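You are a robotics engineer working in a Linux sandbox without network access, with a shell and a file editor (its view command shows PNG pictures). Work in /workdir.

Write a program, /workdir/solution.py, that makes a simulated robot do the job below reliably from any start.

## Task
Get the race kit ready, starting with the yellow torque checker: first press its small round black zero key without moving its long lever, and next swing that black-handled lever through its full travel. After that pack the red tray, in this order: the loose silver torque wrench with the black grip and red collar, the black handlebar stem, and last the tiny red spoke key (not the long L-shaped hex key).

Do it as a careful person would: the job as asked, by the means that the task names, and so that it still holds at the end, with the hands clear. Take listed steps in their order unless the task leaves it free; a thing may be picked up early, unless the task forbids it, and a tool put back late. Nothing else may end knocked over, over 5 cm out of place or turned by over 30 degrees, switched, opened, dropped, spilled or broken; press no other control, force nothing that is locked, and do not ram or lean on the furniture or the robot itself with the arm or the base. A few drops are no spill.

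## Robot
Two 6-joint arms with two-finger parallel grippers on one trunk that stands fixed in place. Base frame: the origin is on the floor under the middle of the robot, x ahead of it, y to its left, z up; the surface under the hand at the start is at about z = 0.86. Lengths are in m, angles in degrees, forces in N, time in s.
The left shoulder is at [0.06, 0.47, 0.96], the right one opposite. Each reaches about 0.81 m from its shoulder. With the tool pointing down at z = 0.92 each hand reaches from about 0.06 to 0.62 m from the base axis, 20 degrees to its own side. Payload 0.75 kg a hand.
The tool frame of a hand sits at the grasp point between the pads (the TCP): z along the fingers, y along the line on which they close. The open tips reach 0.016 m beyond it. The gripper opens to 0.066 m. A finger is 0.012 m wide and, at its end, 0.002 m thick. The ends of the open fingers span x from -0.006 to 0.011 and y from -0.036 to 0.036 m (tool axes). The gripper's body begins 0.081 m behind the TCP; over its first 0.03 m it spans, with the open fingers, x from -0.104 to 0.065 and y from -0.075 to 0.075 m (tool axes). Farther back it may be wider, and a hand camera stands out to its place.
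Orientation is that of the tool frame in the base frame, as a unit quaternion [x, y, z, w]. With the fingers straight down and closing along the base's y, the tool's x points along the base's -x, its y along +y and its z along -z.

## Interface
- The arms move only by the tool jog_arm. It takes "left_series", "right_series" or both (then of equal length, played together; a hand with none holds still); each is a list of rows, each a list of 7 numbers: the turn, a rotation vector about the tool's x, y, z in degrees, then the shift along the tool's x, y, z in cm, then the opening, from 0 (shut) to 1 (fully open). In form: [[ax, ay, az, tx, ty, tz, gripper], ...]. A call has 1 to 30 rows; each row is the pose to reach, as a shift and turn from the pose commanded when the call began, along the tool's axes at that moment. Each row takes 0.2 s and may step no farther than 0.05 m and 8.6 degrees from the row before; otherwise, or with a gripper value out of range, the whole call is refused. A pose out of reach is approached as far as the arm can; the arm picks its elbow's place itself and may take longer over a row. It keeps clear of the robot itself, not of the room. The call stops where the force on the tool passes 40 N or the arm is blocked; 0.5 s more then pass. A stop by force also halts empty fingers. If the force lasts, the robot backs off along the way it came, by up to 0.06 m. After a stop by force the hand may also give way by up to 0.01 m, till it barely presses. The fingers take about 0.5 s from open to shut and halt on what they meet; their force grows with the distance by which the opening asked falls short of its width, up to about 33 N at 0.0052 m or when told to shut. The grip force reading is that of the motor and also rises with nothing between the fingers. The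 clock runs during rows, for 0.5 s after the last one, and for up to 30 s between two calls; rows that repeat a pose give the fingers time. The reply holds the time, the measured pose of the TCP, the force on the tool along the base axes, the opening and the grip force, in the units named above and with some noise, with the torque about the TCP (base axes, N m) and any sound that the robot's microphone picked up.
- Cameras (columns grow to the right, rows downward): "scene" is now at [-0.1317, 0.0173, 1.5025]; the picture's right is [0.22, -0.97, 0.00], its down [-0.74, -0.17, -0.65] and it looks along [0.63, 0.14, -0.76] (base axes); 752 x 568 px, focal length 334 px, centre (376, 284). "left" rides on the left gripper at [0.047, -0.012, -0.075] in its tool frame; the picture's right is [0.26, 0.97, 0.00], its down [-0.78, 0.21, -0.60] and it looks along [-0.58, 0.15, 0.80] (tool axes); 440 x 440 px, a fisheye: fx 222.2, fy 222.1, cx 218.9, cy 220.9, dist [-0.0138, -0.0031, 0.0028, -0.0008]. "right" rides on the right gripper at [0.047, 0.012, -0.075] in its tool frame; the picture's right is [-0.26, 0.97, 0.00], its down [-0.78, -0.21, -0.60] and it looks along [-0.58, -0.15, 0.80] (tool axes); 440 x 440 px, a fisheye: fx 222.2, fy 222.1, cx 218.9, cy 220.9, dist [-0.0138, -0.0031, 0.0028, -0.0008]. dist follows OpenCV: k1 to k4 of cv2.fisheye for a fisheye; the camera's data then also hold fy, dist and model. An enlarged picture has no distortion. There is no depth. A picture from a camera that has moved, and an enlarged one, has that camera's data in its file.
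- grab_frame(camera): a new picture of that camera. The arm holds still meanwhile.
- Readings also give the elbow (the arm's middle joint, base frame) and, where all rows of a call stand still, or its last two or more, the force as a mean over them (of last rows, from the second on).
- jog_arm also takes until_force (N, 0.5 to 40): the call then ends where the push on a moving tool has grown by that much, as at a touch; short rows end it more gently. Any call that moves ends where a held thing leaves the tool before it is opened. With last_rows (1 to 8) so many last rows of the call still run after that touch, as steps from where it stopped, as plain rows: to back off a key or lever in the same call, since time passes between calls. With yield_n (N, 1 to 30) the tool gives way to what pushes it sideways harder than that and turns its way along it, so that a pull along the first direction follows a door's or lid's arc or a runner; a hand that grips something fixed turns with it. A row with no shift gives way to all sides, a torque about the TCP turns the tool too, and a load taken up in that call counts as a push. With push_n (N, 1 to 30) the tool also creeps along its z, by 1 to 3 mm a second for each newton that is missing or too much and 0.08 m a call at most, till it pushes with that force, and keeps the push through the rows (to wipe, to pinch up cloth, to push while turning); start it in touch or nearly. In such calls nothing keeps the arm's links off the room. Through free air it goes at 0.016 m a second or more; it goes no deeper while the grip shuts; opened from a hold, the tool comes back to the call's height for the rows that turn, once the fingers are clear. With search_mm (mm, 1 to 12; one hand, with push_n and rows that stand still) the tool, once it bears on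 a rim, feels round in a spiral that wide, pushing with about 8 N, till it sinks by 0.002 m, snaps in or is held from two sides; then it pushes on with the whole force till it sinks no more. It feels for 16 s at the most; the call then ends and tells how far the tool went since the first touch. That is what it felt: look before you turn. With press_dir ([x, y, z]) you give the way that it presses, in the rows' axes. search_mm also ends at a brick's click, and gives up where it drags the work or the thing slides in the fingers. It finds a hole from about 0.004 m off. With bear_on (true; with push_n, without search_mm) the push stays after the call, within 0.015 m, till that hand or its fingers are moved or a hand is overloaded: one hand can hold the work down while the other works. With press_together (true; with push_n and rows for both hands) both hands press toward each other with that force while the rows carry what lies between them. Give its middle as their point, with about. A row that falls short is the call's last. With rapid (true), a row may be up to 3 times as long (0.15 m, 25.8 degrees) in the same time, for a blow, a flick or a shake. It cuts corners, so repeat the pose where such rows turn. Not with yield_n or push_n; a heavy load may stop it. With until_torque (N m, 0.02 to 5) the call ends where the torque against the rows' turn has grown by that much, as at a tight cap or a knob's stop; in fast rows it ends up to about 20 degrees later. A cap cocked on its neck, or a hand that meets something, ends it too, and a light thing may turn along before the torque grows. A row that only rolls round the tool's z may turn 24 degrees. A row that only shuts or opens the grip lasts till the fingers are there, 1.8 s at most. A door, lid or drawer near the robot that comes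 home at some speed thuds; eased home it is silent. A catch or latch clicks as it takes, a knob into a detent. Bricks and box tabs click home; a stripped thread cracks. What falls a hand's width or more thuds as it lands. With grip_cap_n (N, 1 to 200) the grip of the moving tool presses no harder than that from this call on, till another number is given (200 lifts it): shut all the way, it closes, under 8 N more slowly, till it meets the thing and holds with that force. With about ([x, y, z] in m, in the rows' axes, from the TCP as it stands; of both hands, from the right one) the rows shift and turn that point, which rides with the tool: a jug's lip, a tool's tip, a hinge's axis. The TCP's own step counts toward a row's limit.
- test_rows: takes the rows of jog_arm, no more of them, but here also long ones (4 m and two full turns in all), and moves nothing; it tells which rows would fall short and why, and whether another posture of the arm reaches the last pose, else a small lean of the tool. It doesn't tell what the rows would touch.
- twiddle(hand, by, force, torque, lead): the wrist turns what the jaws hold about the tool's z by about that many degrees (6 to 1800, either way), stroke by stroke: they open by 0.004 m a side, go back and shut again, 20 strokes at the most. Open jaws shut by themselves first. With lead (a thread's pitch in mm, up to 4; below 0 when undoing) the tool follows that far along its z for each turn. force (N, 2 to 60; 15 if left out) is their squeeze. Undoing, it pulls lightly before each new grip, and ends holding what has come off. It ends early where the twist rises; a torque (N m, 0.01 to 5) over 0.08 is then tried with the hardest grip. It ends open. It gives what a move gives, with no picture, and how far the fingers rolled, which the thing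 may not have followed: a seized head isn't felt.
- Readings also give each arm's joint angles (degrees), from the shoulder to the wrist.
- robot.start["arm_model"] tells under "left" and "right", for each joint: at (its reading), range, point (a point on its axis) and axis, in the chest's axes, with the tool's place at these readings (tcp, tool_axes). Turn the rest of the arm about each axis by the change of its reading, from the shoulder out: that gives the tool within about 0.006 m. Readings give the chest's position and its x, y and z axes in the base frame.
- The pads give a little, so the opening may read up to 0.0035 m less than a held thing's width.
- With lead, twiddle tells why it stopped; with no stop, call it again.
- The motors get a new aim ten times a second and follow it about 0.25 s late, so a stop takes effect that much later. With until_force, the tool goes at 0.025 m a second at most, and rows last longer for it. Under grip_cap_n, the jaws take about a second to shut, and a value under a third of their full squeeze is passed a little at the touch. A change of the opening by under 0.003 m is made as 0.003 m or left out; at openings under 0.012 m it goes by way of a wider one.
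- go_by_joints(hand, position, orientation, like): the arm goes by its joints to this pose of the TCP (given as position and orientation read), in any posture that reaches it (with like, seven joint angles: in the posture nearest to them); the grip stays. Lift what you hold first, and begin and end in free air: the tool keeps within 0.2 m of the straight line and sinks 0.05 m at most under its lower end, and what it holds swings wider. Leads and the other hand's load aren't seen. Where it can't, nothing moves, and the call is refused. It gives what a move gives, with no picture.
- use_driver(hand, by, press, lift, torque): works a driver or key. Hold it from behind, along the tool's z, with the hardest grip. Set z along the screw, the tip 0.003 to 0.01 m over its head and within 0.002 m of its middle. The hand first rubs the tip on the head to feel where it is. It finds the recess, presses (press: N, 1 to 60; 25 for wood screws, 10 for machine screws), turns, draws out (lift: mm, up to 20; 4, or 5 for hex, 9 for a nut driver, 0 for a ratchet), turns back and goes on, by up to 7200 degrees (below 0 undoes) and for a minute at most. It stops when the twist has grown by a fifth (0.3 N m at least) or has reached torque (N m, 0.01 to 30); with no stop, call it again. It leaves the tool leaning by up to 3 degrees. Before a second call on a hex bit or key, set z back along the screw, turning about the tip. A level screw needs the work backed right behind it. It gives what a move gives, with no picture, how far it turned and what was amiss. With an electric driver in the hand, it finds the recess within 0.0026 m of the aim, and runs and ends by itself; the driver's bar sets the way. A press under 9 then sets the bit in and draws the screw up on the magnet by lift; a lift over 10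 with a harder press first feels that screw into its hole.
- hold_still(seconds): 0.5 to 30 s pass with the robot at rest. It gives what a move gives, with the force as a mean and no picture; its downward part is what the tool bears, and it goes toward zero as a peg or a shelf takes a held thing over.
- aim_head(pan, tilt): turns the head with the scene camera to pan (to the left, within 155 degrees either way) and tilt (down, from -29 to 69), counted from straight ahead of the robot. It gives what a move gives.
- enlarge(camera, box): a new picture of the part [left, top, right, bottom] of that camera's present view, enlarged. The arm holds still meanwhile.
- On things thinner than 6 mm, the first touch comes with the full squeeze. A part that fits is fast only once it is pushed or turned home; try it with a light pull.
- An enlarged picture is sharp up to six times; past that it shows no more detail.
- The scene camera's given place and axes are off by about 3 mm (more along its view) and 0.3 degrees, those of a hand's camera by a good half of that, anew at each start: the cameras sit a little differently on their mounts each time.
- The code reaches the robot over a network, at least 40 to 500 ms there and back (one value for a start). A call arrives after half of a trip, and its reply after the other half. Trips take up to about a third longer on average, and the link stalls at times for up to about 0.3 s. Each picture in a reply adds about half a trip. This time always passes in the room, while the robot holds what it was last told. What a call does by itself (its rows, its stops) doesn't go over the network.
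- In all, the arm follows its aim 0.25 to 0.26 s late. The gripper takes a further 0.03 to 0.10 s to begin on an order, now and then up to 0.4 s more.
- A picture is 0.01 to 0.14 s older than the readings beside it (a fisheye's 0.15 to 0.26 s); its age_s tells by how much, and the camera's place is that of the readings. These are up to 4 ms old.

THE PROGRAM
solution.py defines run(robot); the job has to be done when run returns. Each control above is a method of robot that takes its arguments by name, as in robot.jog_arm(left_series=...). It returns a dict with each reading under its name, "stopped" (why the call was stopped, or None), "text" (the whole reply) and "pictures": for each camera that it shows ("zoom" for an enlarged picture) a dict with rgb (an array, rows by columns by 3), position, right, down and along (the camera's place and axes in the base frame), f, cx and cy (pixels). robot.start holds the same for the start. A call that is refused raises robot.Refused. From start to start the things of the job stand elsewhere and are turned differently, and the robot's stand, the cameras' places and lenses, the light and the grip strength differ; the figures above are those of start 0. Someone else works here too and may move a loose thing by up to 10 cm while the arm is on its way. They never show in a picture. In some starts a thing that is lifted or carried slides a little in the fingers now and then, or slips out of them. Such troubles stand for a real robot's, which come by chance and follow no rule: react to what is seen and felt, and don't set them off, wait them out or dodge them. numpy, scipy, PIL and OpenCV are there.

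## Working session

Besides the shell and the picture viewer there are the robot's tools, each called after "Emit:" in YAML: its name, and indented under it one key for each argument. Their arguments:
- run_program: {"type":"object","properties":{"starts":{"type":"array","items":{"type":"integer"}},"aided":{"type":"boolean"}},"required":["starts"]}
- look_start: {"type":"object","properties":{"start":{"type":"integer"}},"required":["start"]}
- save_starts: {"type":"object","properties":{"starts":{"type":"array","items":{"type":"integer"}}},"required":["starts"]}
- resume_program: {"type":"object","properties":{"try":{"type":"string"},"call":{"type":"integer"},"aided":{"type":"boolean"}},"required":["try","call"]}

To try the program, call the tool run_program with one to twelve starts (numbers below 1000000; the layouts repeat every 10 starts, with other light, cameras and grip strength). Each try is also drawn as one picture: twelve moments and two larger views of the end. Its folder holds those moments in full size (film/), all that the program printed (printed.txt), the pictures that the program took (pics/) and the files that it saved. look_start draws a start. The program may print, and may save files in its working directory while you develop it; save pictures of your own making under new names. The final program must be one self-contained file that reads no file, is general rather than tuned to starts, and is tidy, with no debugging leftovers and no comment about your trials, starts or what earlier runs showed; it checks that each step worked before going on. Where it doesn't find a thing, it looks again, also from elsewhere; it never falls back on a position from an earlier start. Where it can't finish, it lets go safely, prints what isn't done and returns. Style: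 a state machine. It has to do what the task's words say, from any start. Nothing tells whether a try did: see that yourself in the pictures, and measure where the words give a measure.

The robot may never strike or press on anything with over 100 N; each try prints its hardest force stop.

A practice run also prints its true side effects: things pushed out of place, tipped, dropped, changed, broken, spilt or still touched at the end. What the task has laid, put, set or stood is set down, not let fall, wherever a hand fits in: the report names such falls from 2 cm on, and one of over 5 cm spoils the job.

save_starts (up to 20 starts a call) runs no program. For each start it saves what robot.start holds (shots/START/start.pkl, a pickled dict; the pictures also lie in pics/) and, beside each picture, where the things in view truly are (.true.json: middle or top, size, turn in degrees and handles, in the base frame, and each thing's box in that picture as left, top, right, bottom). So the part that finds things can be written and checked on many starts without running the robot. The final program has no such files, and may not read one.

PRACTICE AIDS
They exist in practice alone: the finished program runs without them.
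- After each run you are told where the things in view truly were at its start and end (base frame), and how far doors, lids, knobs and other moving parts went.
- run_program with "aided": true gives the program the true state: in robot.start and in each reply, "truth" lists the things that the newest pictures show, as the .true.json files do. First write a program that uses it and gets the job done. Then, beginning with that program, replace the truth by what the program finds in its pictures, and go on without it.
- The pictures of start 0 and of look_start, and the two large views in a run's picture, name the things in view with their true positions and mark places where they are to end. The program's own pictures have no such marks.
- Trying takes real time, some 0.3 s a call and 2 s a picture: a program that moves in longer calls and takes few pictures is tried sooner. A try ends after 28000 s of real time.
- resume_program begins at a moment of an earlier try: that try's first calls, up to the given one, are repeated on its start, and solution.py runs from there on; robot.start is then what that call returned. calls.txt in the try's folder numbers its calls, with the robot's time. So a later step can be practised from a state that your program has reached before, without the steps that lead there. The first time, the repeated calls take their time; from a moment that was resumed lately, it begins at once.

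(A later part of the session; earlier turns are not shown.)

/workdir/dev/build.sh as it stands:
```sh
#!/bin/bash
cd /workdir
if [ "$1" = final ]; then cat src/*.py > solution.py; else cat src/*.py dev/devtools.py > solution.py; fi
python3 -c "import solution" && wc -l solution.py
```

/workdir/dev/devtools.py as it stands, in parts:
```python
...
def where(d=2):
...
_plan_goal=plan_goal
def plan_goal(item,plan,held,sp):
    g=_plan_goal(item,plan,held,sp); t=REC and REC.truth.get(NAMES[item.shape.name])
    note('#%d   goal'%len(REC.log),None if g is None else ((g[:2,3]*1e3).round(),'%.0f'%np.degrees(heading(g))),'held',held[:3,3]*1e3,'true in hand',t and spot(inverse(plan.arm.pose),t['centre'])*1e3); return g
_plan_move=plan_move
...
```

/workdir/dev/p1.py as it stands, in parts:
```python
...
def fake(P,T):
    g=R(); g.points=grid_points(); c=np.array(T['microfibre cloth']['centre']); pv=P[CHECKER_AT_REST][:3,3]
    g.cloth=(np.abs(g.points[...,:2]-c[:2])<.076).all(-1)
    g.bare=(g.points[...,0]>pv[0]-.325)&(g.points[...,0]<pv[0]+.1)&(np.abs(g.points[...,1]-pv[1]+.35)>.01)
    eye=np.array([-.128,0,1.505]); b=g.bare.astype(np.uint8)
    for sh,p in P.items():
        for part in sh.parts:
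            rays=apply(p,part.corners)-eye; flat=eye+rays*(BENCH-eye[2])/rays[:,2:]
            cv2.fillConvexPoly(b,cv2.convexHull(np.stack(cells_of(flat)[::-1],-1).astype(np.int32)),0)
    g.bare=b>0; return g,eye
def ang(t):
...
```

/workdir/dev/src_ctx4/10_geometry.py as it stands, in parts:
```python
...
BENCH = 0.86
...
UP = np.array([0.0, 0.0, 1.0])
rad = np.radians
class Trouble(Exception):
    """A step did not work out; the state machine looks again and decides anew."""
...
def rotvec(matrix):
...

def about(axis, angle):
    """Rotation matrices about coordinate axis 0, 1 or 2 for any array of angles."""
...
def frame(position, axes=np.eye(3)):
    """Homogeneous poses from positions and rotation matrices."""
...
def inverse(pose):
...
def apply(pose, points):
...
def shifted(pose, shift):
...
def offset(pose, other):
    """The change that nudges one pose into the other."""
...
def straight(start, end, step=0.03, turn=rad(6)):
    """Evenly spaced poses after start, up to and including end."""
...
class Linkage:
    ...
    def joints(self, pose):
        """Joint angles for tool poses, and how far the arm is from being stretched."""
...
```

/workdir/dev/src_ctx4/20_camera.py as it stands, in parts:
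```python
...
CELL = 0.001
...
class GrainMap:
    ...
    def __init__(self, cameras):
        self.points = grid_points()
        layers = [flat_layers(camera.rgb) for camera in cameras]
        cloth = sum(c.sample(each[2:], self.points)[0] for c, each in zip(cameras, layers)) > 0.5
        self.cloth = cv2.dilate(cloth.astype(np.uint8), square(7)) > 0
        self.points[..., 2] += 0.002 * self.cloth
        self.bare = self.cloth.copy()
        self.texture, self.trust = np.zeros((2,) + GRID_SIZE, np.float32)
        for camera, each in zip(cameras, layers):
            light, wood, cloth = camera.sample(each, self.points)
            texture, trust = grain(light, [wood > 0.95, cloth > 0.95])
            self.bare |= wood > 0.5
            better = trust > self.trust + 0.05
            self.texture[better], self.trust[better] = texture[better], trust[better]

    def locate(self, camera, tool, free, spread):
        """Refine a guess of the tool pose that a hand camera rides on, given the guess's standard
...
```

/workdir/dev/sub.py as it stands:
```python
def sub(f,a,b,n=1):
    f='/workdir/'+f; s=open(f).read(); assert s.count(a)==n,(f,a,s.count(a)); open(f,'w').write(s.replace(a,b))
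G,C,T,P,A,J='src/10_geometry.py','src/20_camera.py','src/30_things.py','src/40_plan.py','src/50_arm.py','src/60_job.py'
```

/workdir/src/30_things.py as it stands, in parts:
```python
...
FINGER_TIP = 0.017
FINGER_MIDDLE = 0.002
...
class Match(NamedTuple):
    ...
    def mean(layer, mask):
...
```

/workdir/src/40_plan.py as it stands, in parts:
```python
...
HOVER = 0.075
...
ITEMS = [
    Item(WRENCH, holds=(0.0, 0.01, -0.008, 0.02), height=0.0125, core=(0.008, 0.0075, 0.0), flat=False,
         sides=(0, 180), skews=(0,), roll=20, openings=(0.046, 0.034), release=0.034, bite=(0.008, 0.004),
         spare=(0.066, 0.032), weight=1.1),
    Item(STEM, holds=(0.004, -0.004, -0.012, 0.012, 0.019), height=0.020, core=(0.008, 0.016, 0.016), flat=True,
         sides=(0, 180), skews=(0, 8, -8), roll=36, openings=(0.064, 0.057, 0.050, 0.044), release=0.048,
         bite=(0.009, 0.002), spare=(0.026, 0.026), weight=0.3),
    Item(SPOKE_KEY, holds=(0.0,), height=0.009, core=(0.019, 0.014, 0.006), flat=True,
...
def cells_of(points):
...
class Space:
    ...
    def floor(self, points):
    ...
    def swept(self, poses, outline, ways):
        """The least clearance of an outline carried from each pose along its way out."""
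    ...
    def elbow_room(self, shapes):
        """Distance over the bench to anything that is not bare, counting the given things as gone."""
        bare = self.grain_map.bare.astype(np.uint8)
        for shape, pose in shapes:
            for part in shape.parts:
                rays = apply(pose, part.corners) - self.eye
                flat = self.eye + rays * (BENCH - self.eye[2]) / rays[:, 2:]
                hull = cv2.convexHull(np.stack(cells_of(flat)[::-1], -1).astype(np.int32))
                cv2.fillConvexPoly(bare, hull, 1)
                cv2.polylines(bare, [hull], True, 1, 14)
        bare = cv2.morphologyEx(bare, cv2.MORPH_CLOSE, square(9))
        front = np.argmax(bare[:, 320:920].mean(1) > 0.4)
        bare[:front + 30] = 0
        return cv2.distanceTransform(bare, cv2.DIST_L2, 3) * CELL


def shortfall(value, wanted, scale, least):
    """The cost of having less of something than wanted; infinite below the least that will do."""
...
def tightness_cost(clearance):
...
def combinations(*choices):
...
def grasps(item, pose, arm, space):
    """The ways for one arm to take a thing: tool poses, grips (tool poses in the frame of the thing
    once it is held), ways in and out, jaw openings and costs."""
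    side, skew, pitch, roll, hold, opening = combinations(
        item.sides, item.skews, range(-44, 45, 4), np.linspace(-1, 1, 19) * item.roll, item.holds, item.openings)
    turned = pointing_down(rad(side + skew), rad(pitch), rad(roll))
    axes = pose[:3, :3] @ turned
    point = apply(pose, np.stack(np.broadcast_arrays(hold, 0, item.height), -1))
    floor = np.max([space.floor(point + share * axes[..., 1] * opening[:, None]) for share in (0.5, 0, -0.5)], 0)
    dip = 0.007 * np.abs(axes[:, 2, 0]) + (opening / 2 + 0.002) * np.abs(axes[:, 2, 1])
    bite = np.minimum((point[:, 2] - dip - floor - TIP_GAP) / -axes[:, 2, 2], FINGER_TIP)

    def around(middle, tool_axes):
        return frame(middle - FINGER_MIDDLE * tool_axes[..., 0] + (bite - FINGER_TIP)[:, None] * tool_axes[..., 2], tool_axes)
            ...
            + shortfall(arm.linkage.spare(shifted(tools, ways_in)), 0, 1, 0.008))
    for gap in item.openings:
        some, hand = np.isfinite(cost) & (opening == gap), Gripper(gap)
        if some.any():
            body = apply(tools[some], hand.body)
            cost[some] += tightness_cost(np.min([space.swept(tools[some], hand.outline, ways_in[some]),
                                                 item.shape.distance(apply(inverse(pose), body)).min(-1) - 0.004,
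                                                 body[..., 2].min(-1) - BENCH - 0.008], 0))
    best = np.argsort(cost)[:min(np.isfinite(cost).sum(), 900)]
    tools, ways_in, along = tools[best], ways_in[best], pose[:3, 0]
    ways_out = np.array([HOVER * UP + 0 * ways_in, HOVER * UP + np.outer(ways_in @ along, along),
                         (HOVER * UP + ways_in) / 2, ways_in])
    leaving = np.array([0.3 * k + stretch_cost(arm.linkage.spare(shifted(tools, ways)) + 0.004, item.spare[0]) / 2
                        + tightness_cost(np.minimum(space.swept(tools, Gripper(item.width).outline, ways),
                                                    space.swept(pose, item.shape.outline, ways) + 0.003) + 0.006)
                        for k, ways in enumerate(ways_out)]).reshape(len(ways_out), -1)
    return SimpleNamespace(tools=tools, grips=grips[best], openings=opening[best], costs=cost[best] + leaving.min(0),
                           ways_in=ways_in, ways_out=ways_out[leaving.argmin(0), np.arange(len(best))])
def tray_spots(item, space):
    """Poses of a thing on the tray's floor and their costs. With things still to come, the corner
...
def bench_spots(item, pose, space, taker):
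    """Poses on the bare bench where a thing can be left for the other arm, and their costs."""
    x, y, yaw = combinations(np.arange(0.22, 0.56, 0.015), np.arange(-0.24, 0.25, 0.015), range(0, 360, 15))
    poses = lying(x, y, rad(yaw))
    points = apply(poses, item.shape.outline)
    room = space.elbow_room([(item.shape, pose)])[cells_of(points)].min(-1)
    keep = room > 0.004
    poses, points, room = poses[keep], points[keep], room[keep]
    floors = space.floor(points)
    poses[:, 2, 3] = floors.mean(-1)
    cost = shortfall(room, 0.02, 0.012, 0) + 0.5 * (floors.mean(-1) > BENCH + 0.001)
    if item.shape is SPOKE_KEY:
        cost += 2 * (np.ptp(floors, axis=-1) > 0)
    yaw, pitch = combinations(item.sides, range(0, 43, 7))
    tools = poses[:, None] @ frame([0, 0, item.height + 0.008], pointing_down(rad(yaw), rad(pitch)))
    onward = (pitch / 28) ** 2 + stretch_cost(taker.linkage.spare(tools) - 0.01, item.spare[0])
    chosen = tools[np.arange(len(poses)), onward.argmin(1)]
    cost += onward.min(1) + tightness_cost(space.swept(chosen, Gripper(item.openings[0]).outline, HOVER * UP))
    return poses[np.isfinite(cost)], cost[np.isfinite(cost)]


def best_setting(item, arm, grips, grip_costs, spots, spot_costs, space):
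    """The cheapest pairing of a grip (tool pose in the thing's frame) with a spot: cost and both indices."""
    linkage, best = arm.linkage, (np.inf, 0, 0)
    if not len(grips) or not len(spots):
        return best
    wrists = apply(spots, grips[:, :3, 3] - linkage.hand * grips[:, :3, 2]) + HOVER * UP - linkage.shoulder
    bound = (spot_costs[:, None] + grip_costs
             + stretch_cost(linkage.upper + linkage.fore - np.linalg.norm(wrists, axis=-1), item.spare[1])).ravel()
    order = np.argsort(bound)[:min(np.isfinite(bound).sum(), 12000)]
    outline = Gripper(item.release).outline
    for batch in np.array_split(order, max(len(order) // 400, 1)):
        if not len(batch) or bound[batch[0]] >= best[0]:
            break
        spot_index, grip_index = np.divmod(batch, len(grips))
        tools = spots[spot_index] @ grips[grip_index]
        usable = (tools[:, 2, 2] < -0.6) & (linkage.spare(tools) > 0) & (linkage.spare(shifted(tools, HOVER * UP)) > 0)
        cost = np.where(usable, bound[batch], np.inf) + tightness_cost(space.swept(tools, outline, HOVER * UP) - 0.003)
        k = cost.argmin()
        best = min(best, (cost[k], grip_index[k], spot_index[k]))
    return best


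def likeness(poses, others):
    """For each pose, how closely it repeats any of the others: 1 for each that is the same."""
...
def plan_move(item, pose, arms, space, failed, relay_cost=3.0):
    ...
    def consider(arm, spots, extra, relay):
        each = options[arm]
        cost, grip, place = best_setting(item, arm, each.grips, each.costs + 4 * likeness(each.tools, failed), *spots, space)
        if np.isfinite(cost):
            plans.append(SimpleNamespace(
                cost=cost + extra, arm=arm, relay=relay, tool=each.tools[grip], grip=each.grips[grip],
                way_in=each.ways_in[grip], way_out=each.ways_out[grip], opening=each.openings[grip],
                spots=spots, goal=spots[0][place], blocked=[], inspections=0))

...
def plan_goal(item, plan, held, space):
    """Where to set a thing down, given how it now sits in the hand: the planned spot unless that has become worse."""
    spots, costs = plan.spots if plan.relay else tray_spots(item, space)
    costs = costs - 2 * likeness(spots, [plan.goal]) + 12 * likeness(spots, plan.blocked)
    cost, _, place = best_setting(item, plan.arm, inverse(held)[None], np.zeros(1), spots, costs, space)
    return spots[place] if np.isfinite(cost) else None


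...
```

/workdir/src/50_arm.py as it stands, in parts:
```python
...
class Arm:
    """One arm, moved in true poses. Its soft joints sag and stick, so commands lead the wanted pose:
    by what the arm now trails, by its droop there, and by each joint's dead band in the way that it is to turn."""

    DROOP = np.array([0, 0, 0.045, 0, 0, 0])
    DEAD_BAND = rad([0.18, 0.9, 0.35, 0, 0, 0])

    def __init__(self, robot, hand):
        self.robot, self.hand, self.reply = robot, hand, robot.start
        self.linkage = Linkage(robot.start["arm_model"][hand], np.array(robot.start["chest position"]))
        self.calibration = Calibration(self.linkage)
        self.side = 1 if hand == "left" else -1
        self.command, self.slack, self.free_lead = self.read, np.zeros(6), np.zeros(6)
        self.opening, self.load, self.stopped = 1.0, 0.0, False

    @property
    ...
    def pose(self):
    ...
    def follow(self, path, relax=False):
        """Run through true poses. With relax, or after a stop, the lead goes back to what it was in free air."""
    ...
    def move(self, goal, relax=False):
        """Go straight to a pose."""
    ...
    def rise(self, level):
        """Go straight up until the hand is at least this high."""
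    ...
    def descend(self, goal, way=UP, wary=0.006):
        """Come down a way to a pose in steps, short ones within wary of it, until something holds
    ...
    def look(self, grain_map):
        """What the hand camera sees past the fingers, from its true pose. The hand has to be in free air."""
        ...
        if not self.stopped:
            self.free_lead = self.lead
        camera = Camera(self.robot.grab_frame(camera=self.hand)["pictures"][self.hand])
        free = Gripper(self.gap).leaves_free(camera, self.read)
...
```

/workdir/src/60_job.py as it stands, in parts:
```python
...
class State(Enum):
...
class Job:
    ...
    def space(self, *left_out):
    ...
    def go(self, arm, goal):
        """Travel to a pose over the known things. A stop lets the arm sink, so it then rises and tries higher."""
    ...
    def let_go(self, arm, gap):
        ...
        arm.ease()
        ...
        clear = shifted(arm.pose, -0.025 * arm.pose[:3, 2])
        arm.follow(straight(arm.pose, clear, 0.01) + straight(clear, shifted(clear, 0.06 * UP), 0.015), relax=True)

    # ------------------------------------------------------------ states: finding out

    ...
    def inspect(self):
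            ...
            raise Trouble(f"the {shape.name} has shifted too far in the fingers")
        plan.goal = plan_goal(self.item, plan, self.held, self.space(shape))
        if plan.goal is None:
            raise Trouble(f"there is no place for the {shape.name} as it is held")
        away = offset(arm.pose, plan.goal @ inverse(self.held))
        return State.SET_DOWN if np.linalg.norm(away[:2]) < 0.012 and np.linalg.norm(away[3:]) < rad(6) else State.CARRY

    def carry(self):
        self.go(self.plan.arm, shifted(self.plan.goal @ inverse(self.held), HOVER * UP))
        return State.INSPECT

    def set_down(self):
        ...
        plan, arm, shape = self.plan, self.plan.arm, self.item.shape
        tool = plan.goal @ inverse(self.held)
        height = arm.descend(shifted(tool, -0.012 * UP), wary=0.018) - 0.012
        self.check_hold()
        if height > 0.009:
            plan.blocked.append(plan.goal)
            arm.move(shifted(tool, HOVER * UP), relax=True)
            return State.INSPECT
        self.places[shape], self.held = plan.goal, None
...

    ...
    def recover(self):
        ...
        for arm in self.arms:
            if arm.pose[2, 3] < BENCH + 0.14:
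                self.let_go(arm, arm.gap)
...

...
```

```bash
cd /workdir/dev; python3 - <<'E'
from sub import *
sub(P,"holds=(0.0, 0.01, -0.008, 0.02)","holds=(-0.002, 0.007, -0.009, 0.016, -0.031)")
sub(P,"spare=(0.066, 0.032), weight=1.1)","spare=(0.066, 0.036), weight=0.65)")
sub(P,"weight=0.3)","weight=0.15)")
sub(P,"""    side, skew, pitch, roll, hold, opening = combinations(
        item.sides, item.skews, range(-44, 45, 4), np.linspace(-1, 1, 19) * item.roll, item.holds, item.openings)
""","""    variants = (item.skews, np.linspace(-1, 1, 19) * item.roll, item.openings)
    side, pitch, hold, skew, roll, opening = combinations(item.sides, range(-44, 45, 4), item.holds, *variants)
""")
sub(P,"""    best = np.argsort(cost)[:min(np.isfinite(cost).sum(), 900)]
""","""    per_grip = np.arange(len(cost)).reshape(-1, np.prod([len(each) for each in variants]))
    best = np.take_along_axis(per_grip, np.argsort(cost[per_grip])[:, :6], 1).ravel()
    best = best[np.isfinite(cost[best])]
""")
sub(P,'''def best_setting(item, arm, grips, grip_costs, spots, spot_costs, space):
    """The cheapest pairing of a grip (tool pose in the thing's frame) with a spot: cost and both indices."""
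''','''def best_setting(item, arm, starts, grips, grip_costs, spots, spot_costs, space):
    """The cheapest pairing of a grip (tool pose in the thing's frame, taken at a tool pose among starts)
    with a spot: cost and both indices."""
''')
sub(P,"""        cost = np.where(usable, bound[batch], np.inf) + tightness_cost(space.swept(tools, outline, HOVER * UP) - 0.003)
""","""        twist = linkage.joints(tools)[0][:, 5] - linkage.joints(starts[grip_index])[0][:, 5]
        cost = (np.where(usable, bound[batch], np.inf) + 0.1 * twist ** 2
                + tightness_cost(space.swept(tools, outline, HOVER * UP) - 0.003))
""")
sub(P,"""        cost, grip, place = best_setting(item, arm, each.grips, each.costs + 4 * likeness(each.tools, failed), *spots, space)
""","""        costs = each.costs + 4 * likeness(each.tools, failed)
        cost, grip, place = best_setting(item, arm, each.tools, each.grips, costs, *spots, space)
""")
sub(P,"goal=spots[0][place], blocked","goal=spots[0][place], put=None, blocked")
sub(P,'''    """Where to set a thing down, given how it now sits in the hand: the planned spot unless that has become worse."""
    spots, costs = plan.spots if plan.relay else tray_spots(item, space)
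    costs = costs - 2 * likeness(spots, [plan.goal]) + 12 * likeness(spots, plan.blocked)
    cost, _, place = best_setting(item, plan.arm, inverse(held)[None], np.zeros(1), spots, costs, space)
    return spots[place] if np.isfinite(cost) else None
''','''    """Where to set a thing down, given how it now sits in the hand, and the tool's pose there. It keeps to the
    planned spot unless that has become worse. A thing that has swivelled in the fingers may be left
    to swivel back as it meets its floor."""
    spots, costs = plan.spots if plan.relay else tray_spots(item, space)
    costs = costs - 2 * likeness(spots, [plan.goal]) + 12 * likeness(spots, plan.blocked)
    swivels = np.linspace(0, 1, 5) * rotvec((held @ plan.grip)[:3, :3])[1]
    pads = frame([FINGER_MIDDLE, 0, FINGER_TIP - item.bite[0]])
    grips = inverse(pads @ frame([0, 0, 0], about(1, -swivels)) @ inverse(pads) @ held)
    starts = np.array([plan.arm.pose] * len(grips))
    cost, grip, place = best_setting(item, plan.arm, starts, grips, (swivels / rad(10)) ** 2, spots, costs, space)
    if not np.isfinite(cost):
        raise Trouble(f"there is no place for the {item.shape.name} as it is held")
    return spots[place], spots[place] @ grips[grip]
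''')
sub(P,'''        front = np.argmax(bare[:, 320:920].mean(1) > 0.4)
        bare[:front + 30] = 0
''','''        bare[:self.grain_map.front + 30] = 0
''')
sub(C,"""            self.texture[better], self.trust[better] = texture[better], trust[better]
""","""            self.texture[better], self.trust[better] = texture[better], trust[better]
        self.front = int(np.argmax(self.bare[:, 320:920].mean(1) > 0.4))
""")
sub(P,"""        cost += 2 * (np.ptp(floors, axis=-1) > 0)
""","""        from_edge = (cells_of(poses[:, :3, 3])[0] - space.grain_map.front) * CELL
        cost += 2 * (np.ptp(floors, axis=-1) > 0) + shortfall(from_edge, 0.16, 0.05, 0)
""")
sub(A,"""            self.free_lead = self.lead
""","""            self.free_lead = np.clip(self.lead, -self.MOST_LEAD, self.MOST_LEAD)
""")
sub(A,"""    DEAD_BAND = rad([0.18, 0.9, 0.35, 0, 0, 0])
""","""    DEAD_BAND = rad([0.18, 0.9, 0.35, 0, 0, 0])
    MOST_LEAD = np.r_[[0.008] * 3, rad([6] * 3)]
""")
sub(J,"""        arm.follow(straight(arm.pose, clear, 0.01) + straight(clear, shifted(clear, 0.06 * UP), 0.015), relax=True)
""","""        arm.follow(straight(arm.pose, clear, 0.01) + straight(clear, shifted(clear, 0.06 * UP), 0.015), relax=True)
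        arm.rise(clear[2, 3] + 0.06)
""")
sub(J,"if arm.pose[2, 3] < BENCH + 0.14:","if arm.pose[2, 3] < BENCH + 0.12:")
sub(J,"""        plan.goal = plan_goal(self.item, plan, self.held, self.space(shape))
        if plan.goal is None:
            raise Trouble(f"there is no place for the {shape.name} as it is held")
        away = offset(arm.pose, plan.goal @ inverse(self.held))
""","""        plan.goal, plan.put = plan_goal(self.item, plan, self.held, self.space(shape))
        away = offset(arm.pose, plan.put)
""")
sub(J,"""        self.go(self.plan.arm, shifted(self.plan.goal @ inverse(self.held), HOVER * UP))
        return State.INSPECT
""","""        plan = self.plan
        hanging = plan.goal[2, 3] - apply(plan.put @ self.held, self.item.shape.corners)[:, 2].min()
        self.go(plan.arm, shifted(plan.put, (HOVER + hanging) * UP))
        return State.INSPECT
""")
sub(J,"""        tool = plan.goal @ inverse(self.held)
        height = arm.descend(shifted(tool, -0.012 * UP), wary=0.018) - 0.012
""","""        height = arm.descend(shifted(plan.put, -0.012 * UP), wary=0.018) - 0.012
""")
sub(J,"""            arm.move(shifted(tool, HOVER * UP), relax=True)
""","""            arm.move(shifted(plan.put, HOVER * UP), relax=True)
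            arm.rise(plan.put[2, 3] + HOVER)
""")
sub('dev/devtools.py',"""    g=_plan_goal(item,plan,held,sp); t=""","""    g,put=_plan_goal(item,plan,held,sp); t=""")
sub('dev/devtools.py',"""t['centre'])*1e3); return g""","""t['centre'])*1e3,'swivel left %.1f'%np.degrees(np.linalg.norm(offset(g,put@held)[3:]))); return g,put""")
sub('dev/p1.py',"    g.bare=b>0; return","    g.bare=b>0; g.front=int((pv[0]-.325-.12)*1000); return")
E
cd ..; dev/build.sh; cd dev; (python3 p1.py 0 1 2 3 4 > /tmp/a.txt &  python3 p1.py 5 6 7 8 9 > /tmp/b.txt; wait); cat /tmp/a.txt /tmp/b.txt | sed 's/  */ /g;s/ out .*tcp/ tcp/;s/cost //;s/spare //' | cut -c1-125
```

```text
1773 solution.py
0 wrench r relay 6.2 tilt0 roll0 open 46 167/141 -> 111/87 room 45 -> 37 goal [310. -60.] 105 tcp [-0. 0. 20.] 1.8s
0 wrench l tray 3.5 tilt24 roll0 open 46 89/99 -> 276/244 room 35 -> 17 goal [360. 248.] 180 tcp [ 0. -0. 23.] 1.4s
0 stem l tray 10.0 tilt35 roll16 open 57 27/37 -> 77/58 room 5 -> 19 goal [376. 184.] 0 tcp [11. 0. 28.] 2.0s
0 ke key l tray 7.9 tilt28 roll0 open 62 41/23 -> 198/173 room 8 -> 17 goal [264. 152.] 120 tcp [-0. -5. 22.] 2.4s
1 wrench r relay 6.1 tilt0 roll0 open 46 175/148 -> 125/101 room 31 -> 45 goal [280. -60.] 90 tcp [-0. 0. 20.] 1.6s
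1 wrench l tray 3.4 tilt24 roll0 open 46 95/74 -> 276/244 room 45 -> 17 goal [360. 248.] 180 tcp [ 0. -0. 23.] 1.5s
1 stem l tray 11.7 tilt25 roll24 open 57 29/37 -> 145/118 room 7 -> 23 goal [408. 184.] 0 tcp [15. 0. 32.] 1.7s
1 ke key r relay 3.9 tilt12 roll0 open 62 185/158 -> 78/56 room 45 -> 38 goal [355. 0.] 45 tcp [-1. 0. 21.] 2.5s
1 ke key l tray 0.3 tilt8 roll0 open 62 64/42 -> 249/216 room 28 -> 15 goal [280. 184.] 60 tcp [-0. -0. 21.] 2.0s
2 wrench r relay 6.6 tilt0 roll0 open 46 190/163 -> 99/76 room 45 -> 45 goal [325. -60.] -90 tcp [-4. -0. 20.] 1.6s
2 wrench l tray 4.0 tilt24 roll0 open 46 84/90 -> 249/219 room 45 -> 17 goal [410. 248.] 0 tcp [-11. 0. 23.] 1.2s
2 stem l tray 23.8 tilt31 roll24 open 57 19/21 -> 151/125 room 4 -> 29 goal [458. 184.] -15 tcp [12. 0. 32.] 1.3s
2 ke key r relay 4.5 tilt16 roll0 open 62 101/79 -> 69/48 room 16 -> 43 goal [400. 0.] -45 tcp [-0. -1. 21.] 1.8s
2 ke key l tray 0.4 tilt16 roll0 open 62 69/48 -> 214/185 room 21 -> 16 goal [346. 152.] -30 tcp [-1. 0. 21.] 1.9s
3 wrench r relay 6.1 tilt0 roll0 open 46 218/189 -> 125/101 room 45 -> 45 goal [280. -60.] 90 tcp [ 0. 0. 20.] 1.6s
3 wrench l tray 3.4 tilt24 roll0 open 46 95/75 -> 276/244 room 45 -> 17 goal [360. 248.] 180 tcp [ 0. -0. 23.] 1.4s
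3 stem l tray 11.6 tilt25 roll24 open 57 29/37 -> 145/118 room 7 -> 23 goal [408. 184.] 0 tcp [15. 0. 32.] 1.8s
3 ke key r relay 6.7 tilt5 roll5 open 52 82/60 -> 75/52 room 8 -> 32 goal [355. -45.] -75 tcp [ 2. 0. 22.] 2.1s
3 ke key l tray 0.7 tilt20 roll0 open 62 69/48 -> 216/188 room 29 -> 15 goal [280. 136.] -120 tcp [-2. 0. 22.] 2.4s
4 wrench r relay 6.1 tilt0 roll0 open 46 254/222 -> 125/101 room 45 -> 45 goal [280. -60.] 90 tcp [-0. 0. 20.] 1.6s
4 wrench l tray 3.4 tilt24 roll0 open 46 95/74 -> 276/244 room 45 -> 17 goal [360. 248.] 180 tcp [ 0. -0. 23.] 1.4s
4 stem l tray 11.6 tilt25 roll24 open 57 29/37 -> 145/118 room 7 -> 23 goal [408. 184.] 0 tcp [15. 0. 32.] 1.8s
4 ke key r relay 4.8 tilt8 roll1 open 62 109/86 -> 74/52 room 11 -> 42 goal [355. -15.] 30 tcp [ 0. 0. 21.] 1.9s
4 ke key l tray 0.4 tilt12 roll0 open 62 67/46 -> 256/224 room 31 -> 16 goal [280. 184.] 75 tcp [ 0. 1. 21.] 2.0s
5 wrench r relay 6.5 tilt0 roll0 open 46 221/191 -> 147/122 room 45 -> 45 goal [280. -90.] -90 tcp [-4. 0. 20.] 1.4s
5 wrench l tray 3.4 tilt32 roll0 open 46 98/79 -> 250/223 room 41 -> 18 goal [376. 209.] -86 tcp [-6. 0. 23.] 1.5s
5 stem l tray 7.3 tilt23 roll-20 open 57 46/39 -> 297/258 room 7 -> 24 goal [295. 255.] -74 tcp [-4. 0. 31.] 2.0s
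5 ke key r tray 3.5 tilt36 roll0 open 62 237/213 -> 57/41 room 14 -> 18 goal [297. 143.] -179 tcp [ 0. 10. 19.] 2.8s
6 wrench r relay 6.2 tilt0 roll0 open 46 157/132 -> 122/98 room 43 -> 45 goal [280. -60.] -90 tcp [-4. 0. 20.] 1.4s
6 wrench l tray 3.3 tilt24 roll0 open 46 99/78 -> 279/247 room 45 -> 17 goal [360. 248.] 0 tcp [-4. 0. 23.] 1.6s
6 stem l tray 11.6 tilt25 roll24 open 57 29/37 -> 145/118 room 7 -> 28 goal [408. 184.] 0 tcp [15. 0. 32.] 1.8s
6 ke key l tray 4.7 tilt20 roll0 open 62 68/48 -> 244/214 room 10 -> 15 goal [296. 152.] -105 tcp [-0. -2. 22.] 1.8s
7 wrench r relay 6.2 tilt0 roll0 open 46 193/166 -> 122/98 room 16 -> 45 goal [280. -60.] -90 tcp [-4. 0. 20.] 1.4s
7 wrench l tray 3.3 tilt24 roll0 open 46 99/78 -> 279/246 room 45 -> 17 goal [360. 248.] 0 tcp [-4. 0. 23.] 1.4s
7 stem l tray 11.7 tilt25 roll24 open 57 29/37 -> 145/118 room 7 -> 28 goal [408. 184.] 0 tcp [15. 0. 32.] 1.6s
7 ke key r relay 3.9 tilt12 roll0 open 62 184/157 -> 78/56 room 40 -> 38 goal [355. 0.] 45 tcp [-1. 0. 21.] 2.5s
7 ke key l tray 0.3 tilt8 roll0 open 62 64/42 -> 236/205 room 28 -> 15 goal [280. 168.] 60 tcp [-0. -0. 21.] 2.0s
8 wrench r tray 7.4 tilt40 roll-2 open 46 274/250 -> 56/41 room 43 -> 11 goal [334. 144.] 89 tcp [-18. -0. 20.] 1.5s
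8 stem l tray 3.3 tilt33 roll8 open 64 35/59 -> 201/176 room 13 -> 16 goal [413. 179.] 92 tcp [ 6. -0. 26.] 1.3s
8 ke key r tray 5.6 tilt28 roll1 open 62 164/142 -> 42/24 room 9 -> 11 goal [401. 67.] 2 tcp [-0. -8. 20.] 2.0s
9 wrench r relay 5.6 tilt0 roll0 open 46 196/169 -> 99/76 room 45 -> 45 goal [280. -30.] 90 tcp [-0. 0. 20.] 1.8s
9 wrench l tray 2.6 tilt16 roll0 open 46 95/73 -> 285/250 room 45 -> 24 goal [344. 281.] -179 tcp [-1. -0. 23.] 1.5s
9 stem l tray 4.6 tilt28 roll0 open 50 62/44 -> 250/222 room 7 -> 18 goal [397. 212.] 169 tcp [ 3. 0. 22.] 2.3s
9 ke key r relay 5.2 tilt5 roll-3 open 62 97/74 -> 70/48 room 10 -> 29 goal [355. -30.] -75 tcp [-1. 0. 22.] 2.4s
9 ke key l tray 0.4 tilt16 roll0 open 62 67/46 -> 290/255 room 28 -> 17 goal [269. 203.] -86 tcp [-1. 0. 21.] 2.4s
```

Emit:
run_program:
  starts: [58,68,50,52,54,59,51,55]
  aided: true

```text
start 58: the program ran to its end; ended at 313 s after 216 calls; force stops 4, the hardest at 40 N; side effects: none; picture: runs/013_start58/film.png
truly, at the start (base frame, m): torque checker zero key middle [0.53, -0.128, 0.925], slid to -0.0 (shut 0.0, open 0.004); torque checker lever middle [0.585, -0.218, 0.945], turned to 0.0 degrees (shut 0.0, open 30.0); torque wrench middle [0.342, -0.248, 0.876], turned 100.0 degrees; race tray top [0.382, 0.146, 0.864], turned 92.0 degrees; stem middle [0.595, 0.059, 0.88], turned 120.0 degrees; spoke key middle [0.532, -0.229, 0.866], turned -40.0 degrees; microfibre cloth middle [0.358, -0.093, 0.861], its own corners [[0.285, -0.014, 0.861], [0.281, -0.161, 0.864], [0.428, -0.169, 0.861], [0.432, -0.022, 0.863]], 100% lying open; brake pad middle [0.6, 0.41, 0.862], turned -90.0 degrees; red race tray middle [0.382, 0.146, 0.885], turned 92.0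 degrees
truly, at the end (base frame, m): torque checker zero key middle [0.53, -0.128, 0.925], slid to -0.0 (shut 0.0, open 0.004); torque checker lever middle [0.585, -0.218, 0.945], turned to 0.0 degrees (shut 0.0, open 30.0); torque wrench middle [0.335, 0.14, 0.88], turned 89.0 degrees; race tray top [0.377, 0.147, 0.864], turned 92.0 degrees; stem middle [0.424, 0.162, 0.885], turned 107.0 degrees; spoke key middle [0.396, 0.067, 0.871], turned 2.0 degrees
truly, parts that move: torque checker zero key slides from 0 (shut) to 4 (open) mm: -0 at the start, -0 to 4 on the way, -0 at the end; torque checker lever turns from 0 (shut) to 30 (open) degrees: 0 at the start, 0 to 30 on the way, 0 at the end; chains drawer slides from 0 (shut) to 470 (open) mm: 0 at the start, 0 to 0 on the way, 0 at the end; cassettes drawer slides from 0 (shut) to 470 (open) mm: 0 at the start, 0 to 0 on the way, 0 at the end; thickness gauge plunger slides from 0 (shut) to 45 (open) mm: -0 at the start, -0 to -0 on the way, -0 at the end; chainrings drawer slides from 0 (shut) to 470 (open) mm: 0 at the start, 0 to 0 on the way, 0 at the end
The race kit is ready.

start 68: the program ran to its end; ended at 319 s after 246 calls; force stops 1, the hardest at 40 N; side effects: none; picture: runs/013_start68/film.png
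truly, at the start (base frame, m): torque checker zero key middle [0.53, -0.128, 0.925], slid to -0.0 (shut 0.0, open 0.004); torque checker lever middle [0.585, -0.218, 0.945], turned to 0.0 degrees (shut 0.0, open 30.0); torque wrench middle [0.342, -0.248, 0.876], turned 100.0 degrees; race tray top [0.382, 0.146, 0.864], turned 92.0 degrees; stem middle [0.595, 0.059, 0.88], turned 120.0 degrees; spoke key middle [0.532, -0.229, 0.866], turned -40.0 degrees; microfibre cloth middle [0.358, -0.093, 0.861], its own corners [[0.285, -0.014, 0.861], [0.281, -0.161, 0.864], [0.428, -0.169, 0.861], [0.432, -0.022, 0.863]], 100% lying open; brake pad middle [0.6, 0.41, 0.862], turned -90.0 degrees; red race tray middle [0.382, 0.146, 0.885], turned 92.0 degrees
truly, at the end (base frame, m): torque checker zero key middle [0.53, -0.128, 0.925], slid to -0.0 (shut 0.0, open 0.004); torque checker lever middle [0.585, -0.218, 0.945], turned to 0.1 degrees (shut 0.0, open 30.0); torque wrench middle [0.328, 0.142, 0.88], turned 95.0 degrees; race tray top [0.382, 0.147, 0.864], turned 92.0 degrees; stem middle [0.417, 0.177, 0.885], turned 122.0 degrees; spoke key middle [0.416, 0.084, 0.871], turned 3.0 degrees
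truly, parts that move: torque checker zero key slides from 0 (shut) to 4 (open) mm: -0 at the start, -0 to 4 on the way, -0 at the end; torque checker lever turns from 0 (shut) to 30 (open) degrees: 0 at the start, 0 to 30 on the way, 0.1 at the end; chains drawer slides from 0 (shut) to 470 (open) mm: 0 at the start, 0 to 0 on the way, 0 at the end; cassettes drawer slides from 0 (shut) to 470 (open) mm: 0 at the start, 0 to 0 on the way, 0 at the end; thickness gauge plunger slides from 0 (shut) to 45 (open) mm: -0 at the start, -0 to -0 on the way, -0 at the end; chainrings drawer slides from 0 (shut) to 470 (open) mm: 0 at the start, 0 to 0 on the way, 0 at the end
The race kit is ready.

start 50: the program ran to its end; ended at 413 s after 262 calls; force stops 0; side effects: none; picture: runs/013_start50/film.png
truly, at the start (base frame, m): torque checker zero key middle [0.48, -0.078, 0.925], slid to -0.0 (shut 0.0, open 0.004); torque checker lever middle [0.535, -0.168, 0.945], turned to 0.0 degrees (shut 0.0, open 30.0); torque wrench middle [0.384, -0.199, 0.875], turned 151.0 degrees; race tray top [0.36, 0.2, 0.864], turned 0.0 degrees; stem middle [0.561, 0.118, 0.88], turned 102.0 degrees; spoke key middle [0.394, -0.062, 0.867], turned -134.0 degrees; microfibre cloth middle [0.308, -0.043, 0.861], its own corners [[0.235, 0.036, 0.861], [0.231, -0.111, 0.863], [0.378, -0.119, 0.861], [0.382, 0.028, 0.863]], 100% lying open; red race tray middle [0.36, 0.2, 0.885], turned 0.0 degrees
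truly, at the end (base frame, m): torque checker zero key middle [0.48, -0.078, 0.925], slid to -0.0 (shut 0.0, open 0.004); torque checker lever middle [0.535, -0.168, 0.945], turned to 0.1 degrees (shut 0.0, open 30.0); torque wrench middle [0.364, 0.247, 0.88], turned -180.0 degrees; race tray top [0.36, 0.2, 0.864], turned 0.0 degrees; stem middle [0.391, 0.184, 0.885], turned 1.0 degrees; spoke key middle [0.267, 0.185, 0.871], turned 63.0 degrees; red race tray middle [0.36, 0.2, 0.885], turned 0.0 degrees; clamped wheel middle [0.5, -0.76, 1.27], turned to 0.0 degrees (shut 0.0, open 360.0); brake pad middle [0.55, 0.46, 0.862], turned -90.0 degrees; hex key middle [0.571, 0.315, 0.869], turned -80.0 degrees
truly, parts that move: torque checker zero key slides from 0 (shut) to 4 (open) mm: -0 at the start, -0 to 4 on the way, -0 at the end; torque checker lever turns from 0 (shut) to 30 (open) degrees: 0 at the start, 0 to 30 on the way, 0.1 at the end; clamped wheel turns from 0 (shut) to 360 (open) degrees: 0 at the start, 0 to 0 on the way, 0 at the end; chains drawer slides from 0 (shut) to 470 (open) mm: 0 at the start, 0 to 0 on the way, 0 at the end; cassettes drawer slides from 0 (shut) to 470 (open) mm: 0 at the start, 0 to 0 on the way, 0 at the end; thickness gauge plunger slides from 0 (shut) to 45 (open) mm: -0 at the start, -0 to -0 on the way, -0 at the end; scale tare key slides from 0 (shut) to 4 (open) mm: -0 at the start, -0 to -0 on the way, -0 at the end
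The race kit is ready.

start 52: the program ran to its end; ended at 405 s after 314 calls; force stops 0; side effects: none; picture: runs/013_start52/film.png
truly, at the start (base frame, m): torque checker zero key middle [0.53, -0.078, 0.925], slid to -0.0 (shut 0.0, open 0.004); torque checker lever middle [0.585, -0.168, 0.945], turned to 0.0 degrees (shut 0.0, open 30.0); torque wrench middle [0.332, -0.183, 0.876], turned -83.0 degrees; race tray top [0.41, 0.2, 0.864], turned 0.0 degrees; stem middle [0.585, 0.059, 0.88], turned 0.0 degrees; spoke key middle [0.518, -0.169, 0.866], turned -57.0 degrees; microfibre cloth middle [0.358, -0.043, 0.861], its own corners [[0.285, 0.036, 0.861], [0.281, -0.111, 0.863], [0.428, -0.119, 0.861], [0.432, 0.028, 0.863]], 100% lying open; red race tray middle [0.41, 0.2, 0.885], turned 0.0 degrees; brake pad middle [0.6, 0.46, 0.862], turned -90.0 degrees; hex key middle [0.621, 0.315, 0.869], turned -80.0 degrees
truly, at the end (base frame, m): torque checker zero key middle [0.53, -0.078, 0.925], slid to -0.0 (shut 0.0, open 0.004); torque checker lever middle [0.585, -0.168, 0.945], turned to 0.0 degrees (shut 0.0, open 30.0); torque wrench middle [0.411, 0.256, 0.88], turned 2.0 degrees; race tray top [0.41, 0.21, 0.864], turned 2.0 degrees; stem middle [0.457, 0.195, 0.885], turned 2.0 degrees; spoke key middle [0.334, 0.177, 0.871], turned -12.0 degrees; red race tray middle [0.41, 0.21, 0.885], turned 2.0 degrees; clamped wheel middle [0.55, -0.76, 1.27], turned to 0.0 degrees (shut 0.0, open 360.0)
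truly, parts that move: torque checker zero key slides from 0 (shut) to 4 (open) mm: -0 at the start, -0 to 4 on the way, -0 at the end; torque checker lever turns from 0 (shut) to 30 (open) degrees: 0 at the start, 0 to 30 on the way, 0 at the end; clamped wheel turns from 0 (shut) to 360 (open) degrees: 0 at the start, 0 to 0 on the way, 0 at the end; chains drawer slides from 0 (shut) to 470 (open) mm: 0 at the start, 0 to 0 on the way, 0 at the end; cassettes drawer slides from 0 (shut) to 470 (open) mm: 0 at the start, 0 to 0 on the way, 0 at the end; chainrings drawer slides from 0 (shut) to 470 (open) mm: 0 at the start, 0 to 0 on the way, 0 at the end; thickness gauge plunger slides from 0 (shut) to 45 (open) mm: -0 at the start, -0 to -0 on the way, -0 at the end
The race kit is ready.

start 54: the program ran to its end; ended at 438 s after 335 calls; force stops 0; side effects: none; picture: runs/013_start54/film.png
truly, at the start (base frame, m): torque checker zero key middle [0.48, -0.078, 0.925], slid to -0.0 (shut 0.0, open 0.004); torque checker lever middle [0.535, -0.168, 0.945], turned to 0.0 degrees (shut 0.0, open 30.0); torque wrench middle [0.3, -0.241, 0.876], turned 90.0 degrees; race tray top [0.36, 0.2, 0.864], turned 0.0 degrees; stem middle [0.535, 0.059, 0.88], turned 0.0 degrees; spoke key middle [0.4, -0.1, 0.867], turned 0.0 degrees; microfibre cloth middle [0.308, -0.043, 0.861], its own corners [[0.235, 0.036, 0.861], [0.231, -0.111, 0.863], [0.378, -0.119, 0.861], [0.382, 0.028, 0.863]], 100% lying open; brake pad middle [0.55, 0.46, 0.862], turned -90.0 degrees; red race tray middle [0.36, 0.2, 0.885], turned 0.0 degrees; hex key middle [0.571, 0.315, 0.869], turned -80.0 degrees; brake pad middle [0.6, 0.51, 0.862], turned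 -60.0 degrees
truly, at the end (base frame, m): torque checker zero key middle [0.48, -0.078, 0.925], slid to -0.0 (shut 0.0, open 0.004); torque checker lever middle [0.535, -0.168, 0.945], turned to 0.0 degrees (shut 0.0, open 30.0); torque wrench middle [0.372, 0.25, 0.88], turned 180.0 degrees; race tray top [0.362, 0.201, 0.864], turned -1.0 degrees; stem middle [0.41, 0.183, 0.885], turned -1.0 degrees; spoke key middle [0.286, 0.187, 0.871], turned 59.0 degrees; red race tray middle [0.362, 0.201, 0.885], turned -1.0 degrees; clamped wheel middle [0.5, -0.76, 1.27], turned to 0.0 degrees (shut 0.0, open 360.0); brake pad middle [0.55, 0.46, 0.862], turned -90.0 degrees; hex key middle [0.571, 0.315, 0.869], turned -80.0 degrees
truly, parts that move: torque checker zero key slides from 0 (shut) to 4 (open) mm: -0 at the start, -0 to 4 on the way, -0 at the end; torque checker lever turns from 0 (shut) to 30 (open) degrees: 0 at the start, 0 to 30 on the way, 0 at the end; clamped wheel turns from 0 (shut) to 360 (open) degrees: 0 at the start, 0 to 0 on the way, 0 at the end; chains drawer slides from 0 (shut) to 470 (open) mm: 0 at the start, 0 to 0 on the way, 0 at the end; scale tare key slides from 0 (shut) to 4 (open) mm: -0 at the start, -0 to -0 on the way, -0 at the end; cassettes drawer slides from 0 (shut) to 470 (open) mm: 0 at the start, 0 to 0 on the way, 0 at the end; thickness gauge plunger slides from 0 (shut) to 45 (open) mm: -0 at the start, -0 to -0 on the way, -0 at the end
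carry: the torque wrench is not in the fingers
The race kit is ready.

start 59: the program ran to its end; ended at 572 s after 368 calls; force stops 0; side effects: none; picture: runs/013_start59/film.png
truly, at the start (base frame, m): torque checker zero key middle [0.48, -0.078, 0.925], slid to -0.0 (shut 0.0, open 0.004); torque checker lever middle [0.535, -0.168, 0.945], turned to 0.0 degrees (shut 0.0, open 30.0); torque wrench middle [0.375, -0.237, 0.876], turned 105.0 degrees; race tray top [0.347, 0.241, 0.864], turned 4.0 degrees; stem middle [0.526, 0.077, 0.88], turned 176.0 degrees; spoke key middle [0.453, -0.142, 0.866], turned -95.0 degrees; microfibre cloth middle [0.308, -0.043, 0.861], its own corners [[0.235, 0.036, 0.861], [0.231, -0.111, 0.863], [0.378, -0.119, 0.861], [0.382, 0.028, 0.863]], 100% lying open; red race tray middle [0.347, 0.241, 0.885], turned 4.0 degrees
truly, at the end (base frame, m): torque checker zero key middle [0.48, -0.078, 0.925], slid to -0.0 (shut 0.0, open 0.004); torque checker lever middle [0.535, -0.168, 0.945], turned to 0.0 degrees (shut 0.0, open 30.0); torque wrench middle [0.342, 0.284, 0.88], turned -178.0 degrees; race tray top [0.349, 0.239, 0.864], turned 4.0 degrees; stem middle [0.401, 0.226, 0.885], turned -175.0 degrees; spoke key middle [0.29, 0.167, 0.871], turned -71.0 degrees; red race tray middle [0.349, 0.239, 0.885], turned 4.0 degrees; clamped wheel middle [0.5, -0.76, 1.27], turned to 0.0 degrees (shut 0.0, open 360.0); brake pad middle [0.55, 0.46, 0.862], turned -90.0 degrees; hex key middle [0.571, 0.315, 0.869], turned -80.0 degrees
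truly, parts that move: torque checker zero key slides from 0 (shut) to 4 (open) mm: -0 at the start, -0 to 4 on the way, -0 at the end; torque checker lever turns from 0 (shut) to 30 (open) degrees: 0 at the start, 0 to 30 on the way, 0 at the end; clamped wheel turns from 0 (shut) to 360 (open) degrees: 0 at the start, 0 to 0 on the way, 0 at the end; chains drawer slides from 0 (shut) to 470 (open) mm: 0 at the start, 0 to 0 on the way, 0 at the end; cassettes drawer slides from 0 (shut) to 470 (open) mm: 0 at the start, 0 to 0 on the way, 0 at the end; thickness gauge plunger slides from 0 (shut) to 45 (open) mm: -0 at the start, -0 to -0 on the way, -0 at the end
grasp: the torque wrench is not in the fingers
inspect: the stem is not in the fingers
The race kit is ready.

start 51: the program ran to its end; ended at 416 s after 312 calls; force stops 0; side effects: none; picture: runs/013_start51/film.png
truly, at the start (base frame, m): torque checker zero key middle [0.48, -0.078, 0.925], slid to -0.0 (shut 0.0, open 0.004); torque checker lever middle [0.535, -0.168, 0.945], turned to 0.0 degrees (shut 0.0, open 30.0); torque wrench middle [0.327, -0.153, 0.876], turned 102.0 degrees; race tray top [0.36, 0.2, 0.864], turned 0.0 degrees; stem middle [0.535, 0.059, 0.88], turned 0.0 degrees; spoke key middle [0.405, -0.187, 0.866], turned 45.0 degrees; microfibre cloth middle [0.308, -0.043, 0.861], its own corners [[0.235, 0.036, 0.861], [0.231, -0.111, 0.863], [0.378, -0.119, 0.861], [0.382, 0.028, 0.863]], 100% lying open; red race tray middle [0.36, 0.2, 0.885], turned 0.0 degrees
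truly, at the end (base frame, m): torque checker zero key middle [0.48, -0.078, 0.925], slid to -0.0 (shut 0.0, open 0.004); torque checker lever middle [0.535, -0.168, 0.945], turned to 0.0 degrees (shut 0.0, open 30.0); torque wrench middle [0.366, 0.246, 0.88], turned -180.0 degrees; race tray top [0.36, 0.199, 0.864], turned 0.0 degrees; stem middle [0.403, 0.186, 0.885], turned -16.0 degrees; spoke key middle [0.296, 0.168, 0.871], turned 89.0 degrees; red race tray middle [0.36, 0.199, 0.885], turned 0.0 degrees; brake pad middle [0.55, 0.46, 0.862], turned -90.0 degrees; clamped wheel middle [0.5, -0.76, 1.27], turned to 0.0 degrees (shut 0.0, open 360.0); hex key middle [0.571, 0.315, 0.869], turned -80.0 degrees
truly, parts that move: torque checker zero key slides from 0 (shut) to 4 (open) mm: -0 at the start, -0 to 4 on the way, -0 at the end; torque checker lever turns from 0 (shut) to 30 (open) degrees: 0 at the start, 0 to 30 on the way, 0 at the end; clamped wheel turns from 0 (shut) to 360 (open) degrees: 0 at the start, 0 to 0 on the way, 0 at the end; chains drawer slides from 0 (shut) to 470 (open) mm: 0 at the start, 0 to 0 on the way, 0 at the end; cassettes drawer slides from 0 (shut) to 470 (open) mm: 0 at the start, 0 to 0 on the way, 0 at the end; thickness gauge plunger slides from 0 (shut) to 45 (open) mm: -0 at the start, -0 to -0 on the way, -0 at the end
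grasp: the spoke key is not where it was
The race kit is ready.

start 55: the program ran to its end; ended at 359 s after 265 calls; force stops 0; side effects: none; picture: runs/013_start55/film.png
truly, at the start (base frame, m): torque checker zero key middle [0.48, -0.078, 0.925], slid to -0.0 (shut 0.0, open 0.004); torque checker lever middle [0.535, -0.168, 0.945], turned to 0.0 degrees (shut 0.0, open 30.0); torque wrench middle [0.368, -0.279, 0.875], turned -160.0 degrees; race tray top [0.328, 0.208, 0.864], turned 91.0 degrees; stem middle [0.535, 0.059, 0.88], turned 0.0 degrees; spoke key middle [0.373, -0.127, 0.867], turned 168.0 degrees; red race tray middle [0.328, 0.208, 0.885], turned 91.0 degrees; microfibre cloth middle [0.308, -0.043, 0.861], its own corners [[0.235, 0.036, 0.861], [0.231, -0.111, 0.863], [0.378, -0.119, 0.861], [0.382, 0.028, 0.863]], 100% lying open
truly, at the end (base frame, m): torque checker zero key middle [0.48, -0.078, 0.925], slid to -0.0 (shut 0.0, open 0.004); torque checker lever middle [0.535, -0.168, 0.945], turned to 0.1 degrees (shut 0.0, open 30.0); torque wrench middle [0.382, 0.21, 0.88], turned -85.0 degrees; race tray top [0.329, 0.207, 0.864], turned 92.0 degrees; stem middle [0.294, 0.256, 0.885], turned -59.0 degrees; spoke key middle [0.299, 0.141, 0.871], turned 180.0 degrees; red race tray middle [0.329, 0.207, 0.885], turned 92.0 degrees; clamped wheel middle [0.5, -0.76, 1.27], turned to 0.0 degrees (shut 0.0, open 360.0); brake pad middle [0.55, 0.46, 0.862], turned -90.0 degrees; hex key middle [0.571, 0.315, 0.869], turned -80.0 degrees
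truly, parts that move: torque checker zero key slides from 0 (shut) to 4 (open) mm: -0 at the start, -0 to 4 on the way, -0 at the end; torque checker lever turns from 0 (shut) to 30 (open) degrees: 0 at the start, 0 to 30 on the way, 0.1 at the end; clamped wheel turns from 0 (shut) to 360 (open) degrees: 0 at the start, 0 to 0 on the way, 0 at the end; chains drawer slides from 0 (shut) to 470 (open) mm: 0 at the start, 0 to 0 on the way, 0 at the end; scale tare key slides from 0 (shut) to 4 (open) mm: -0 at the start, -0 to -0 on the way, -0 at the end; cassettes drawer slides from 0 (shut) to 470 (open) mm: 0 at the start, 0 to 0 on the way, 0 at the end; thickness gauge plunger slides from 0 (shut) to 45 (open) mm: -0 at the start, -0 to -0 on the way, -0 at the end
The race kit is ready.
```

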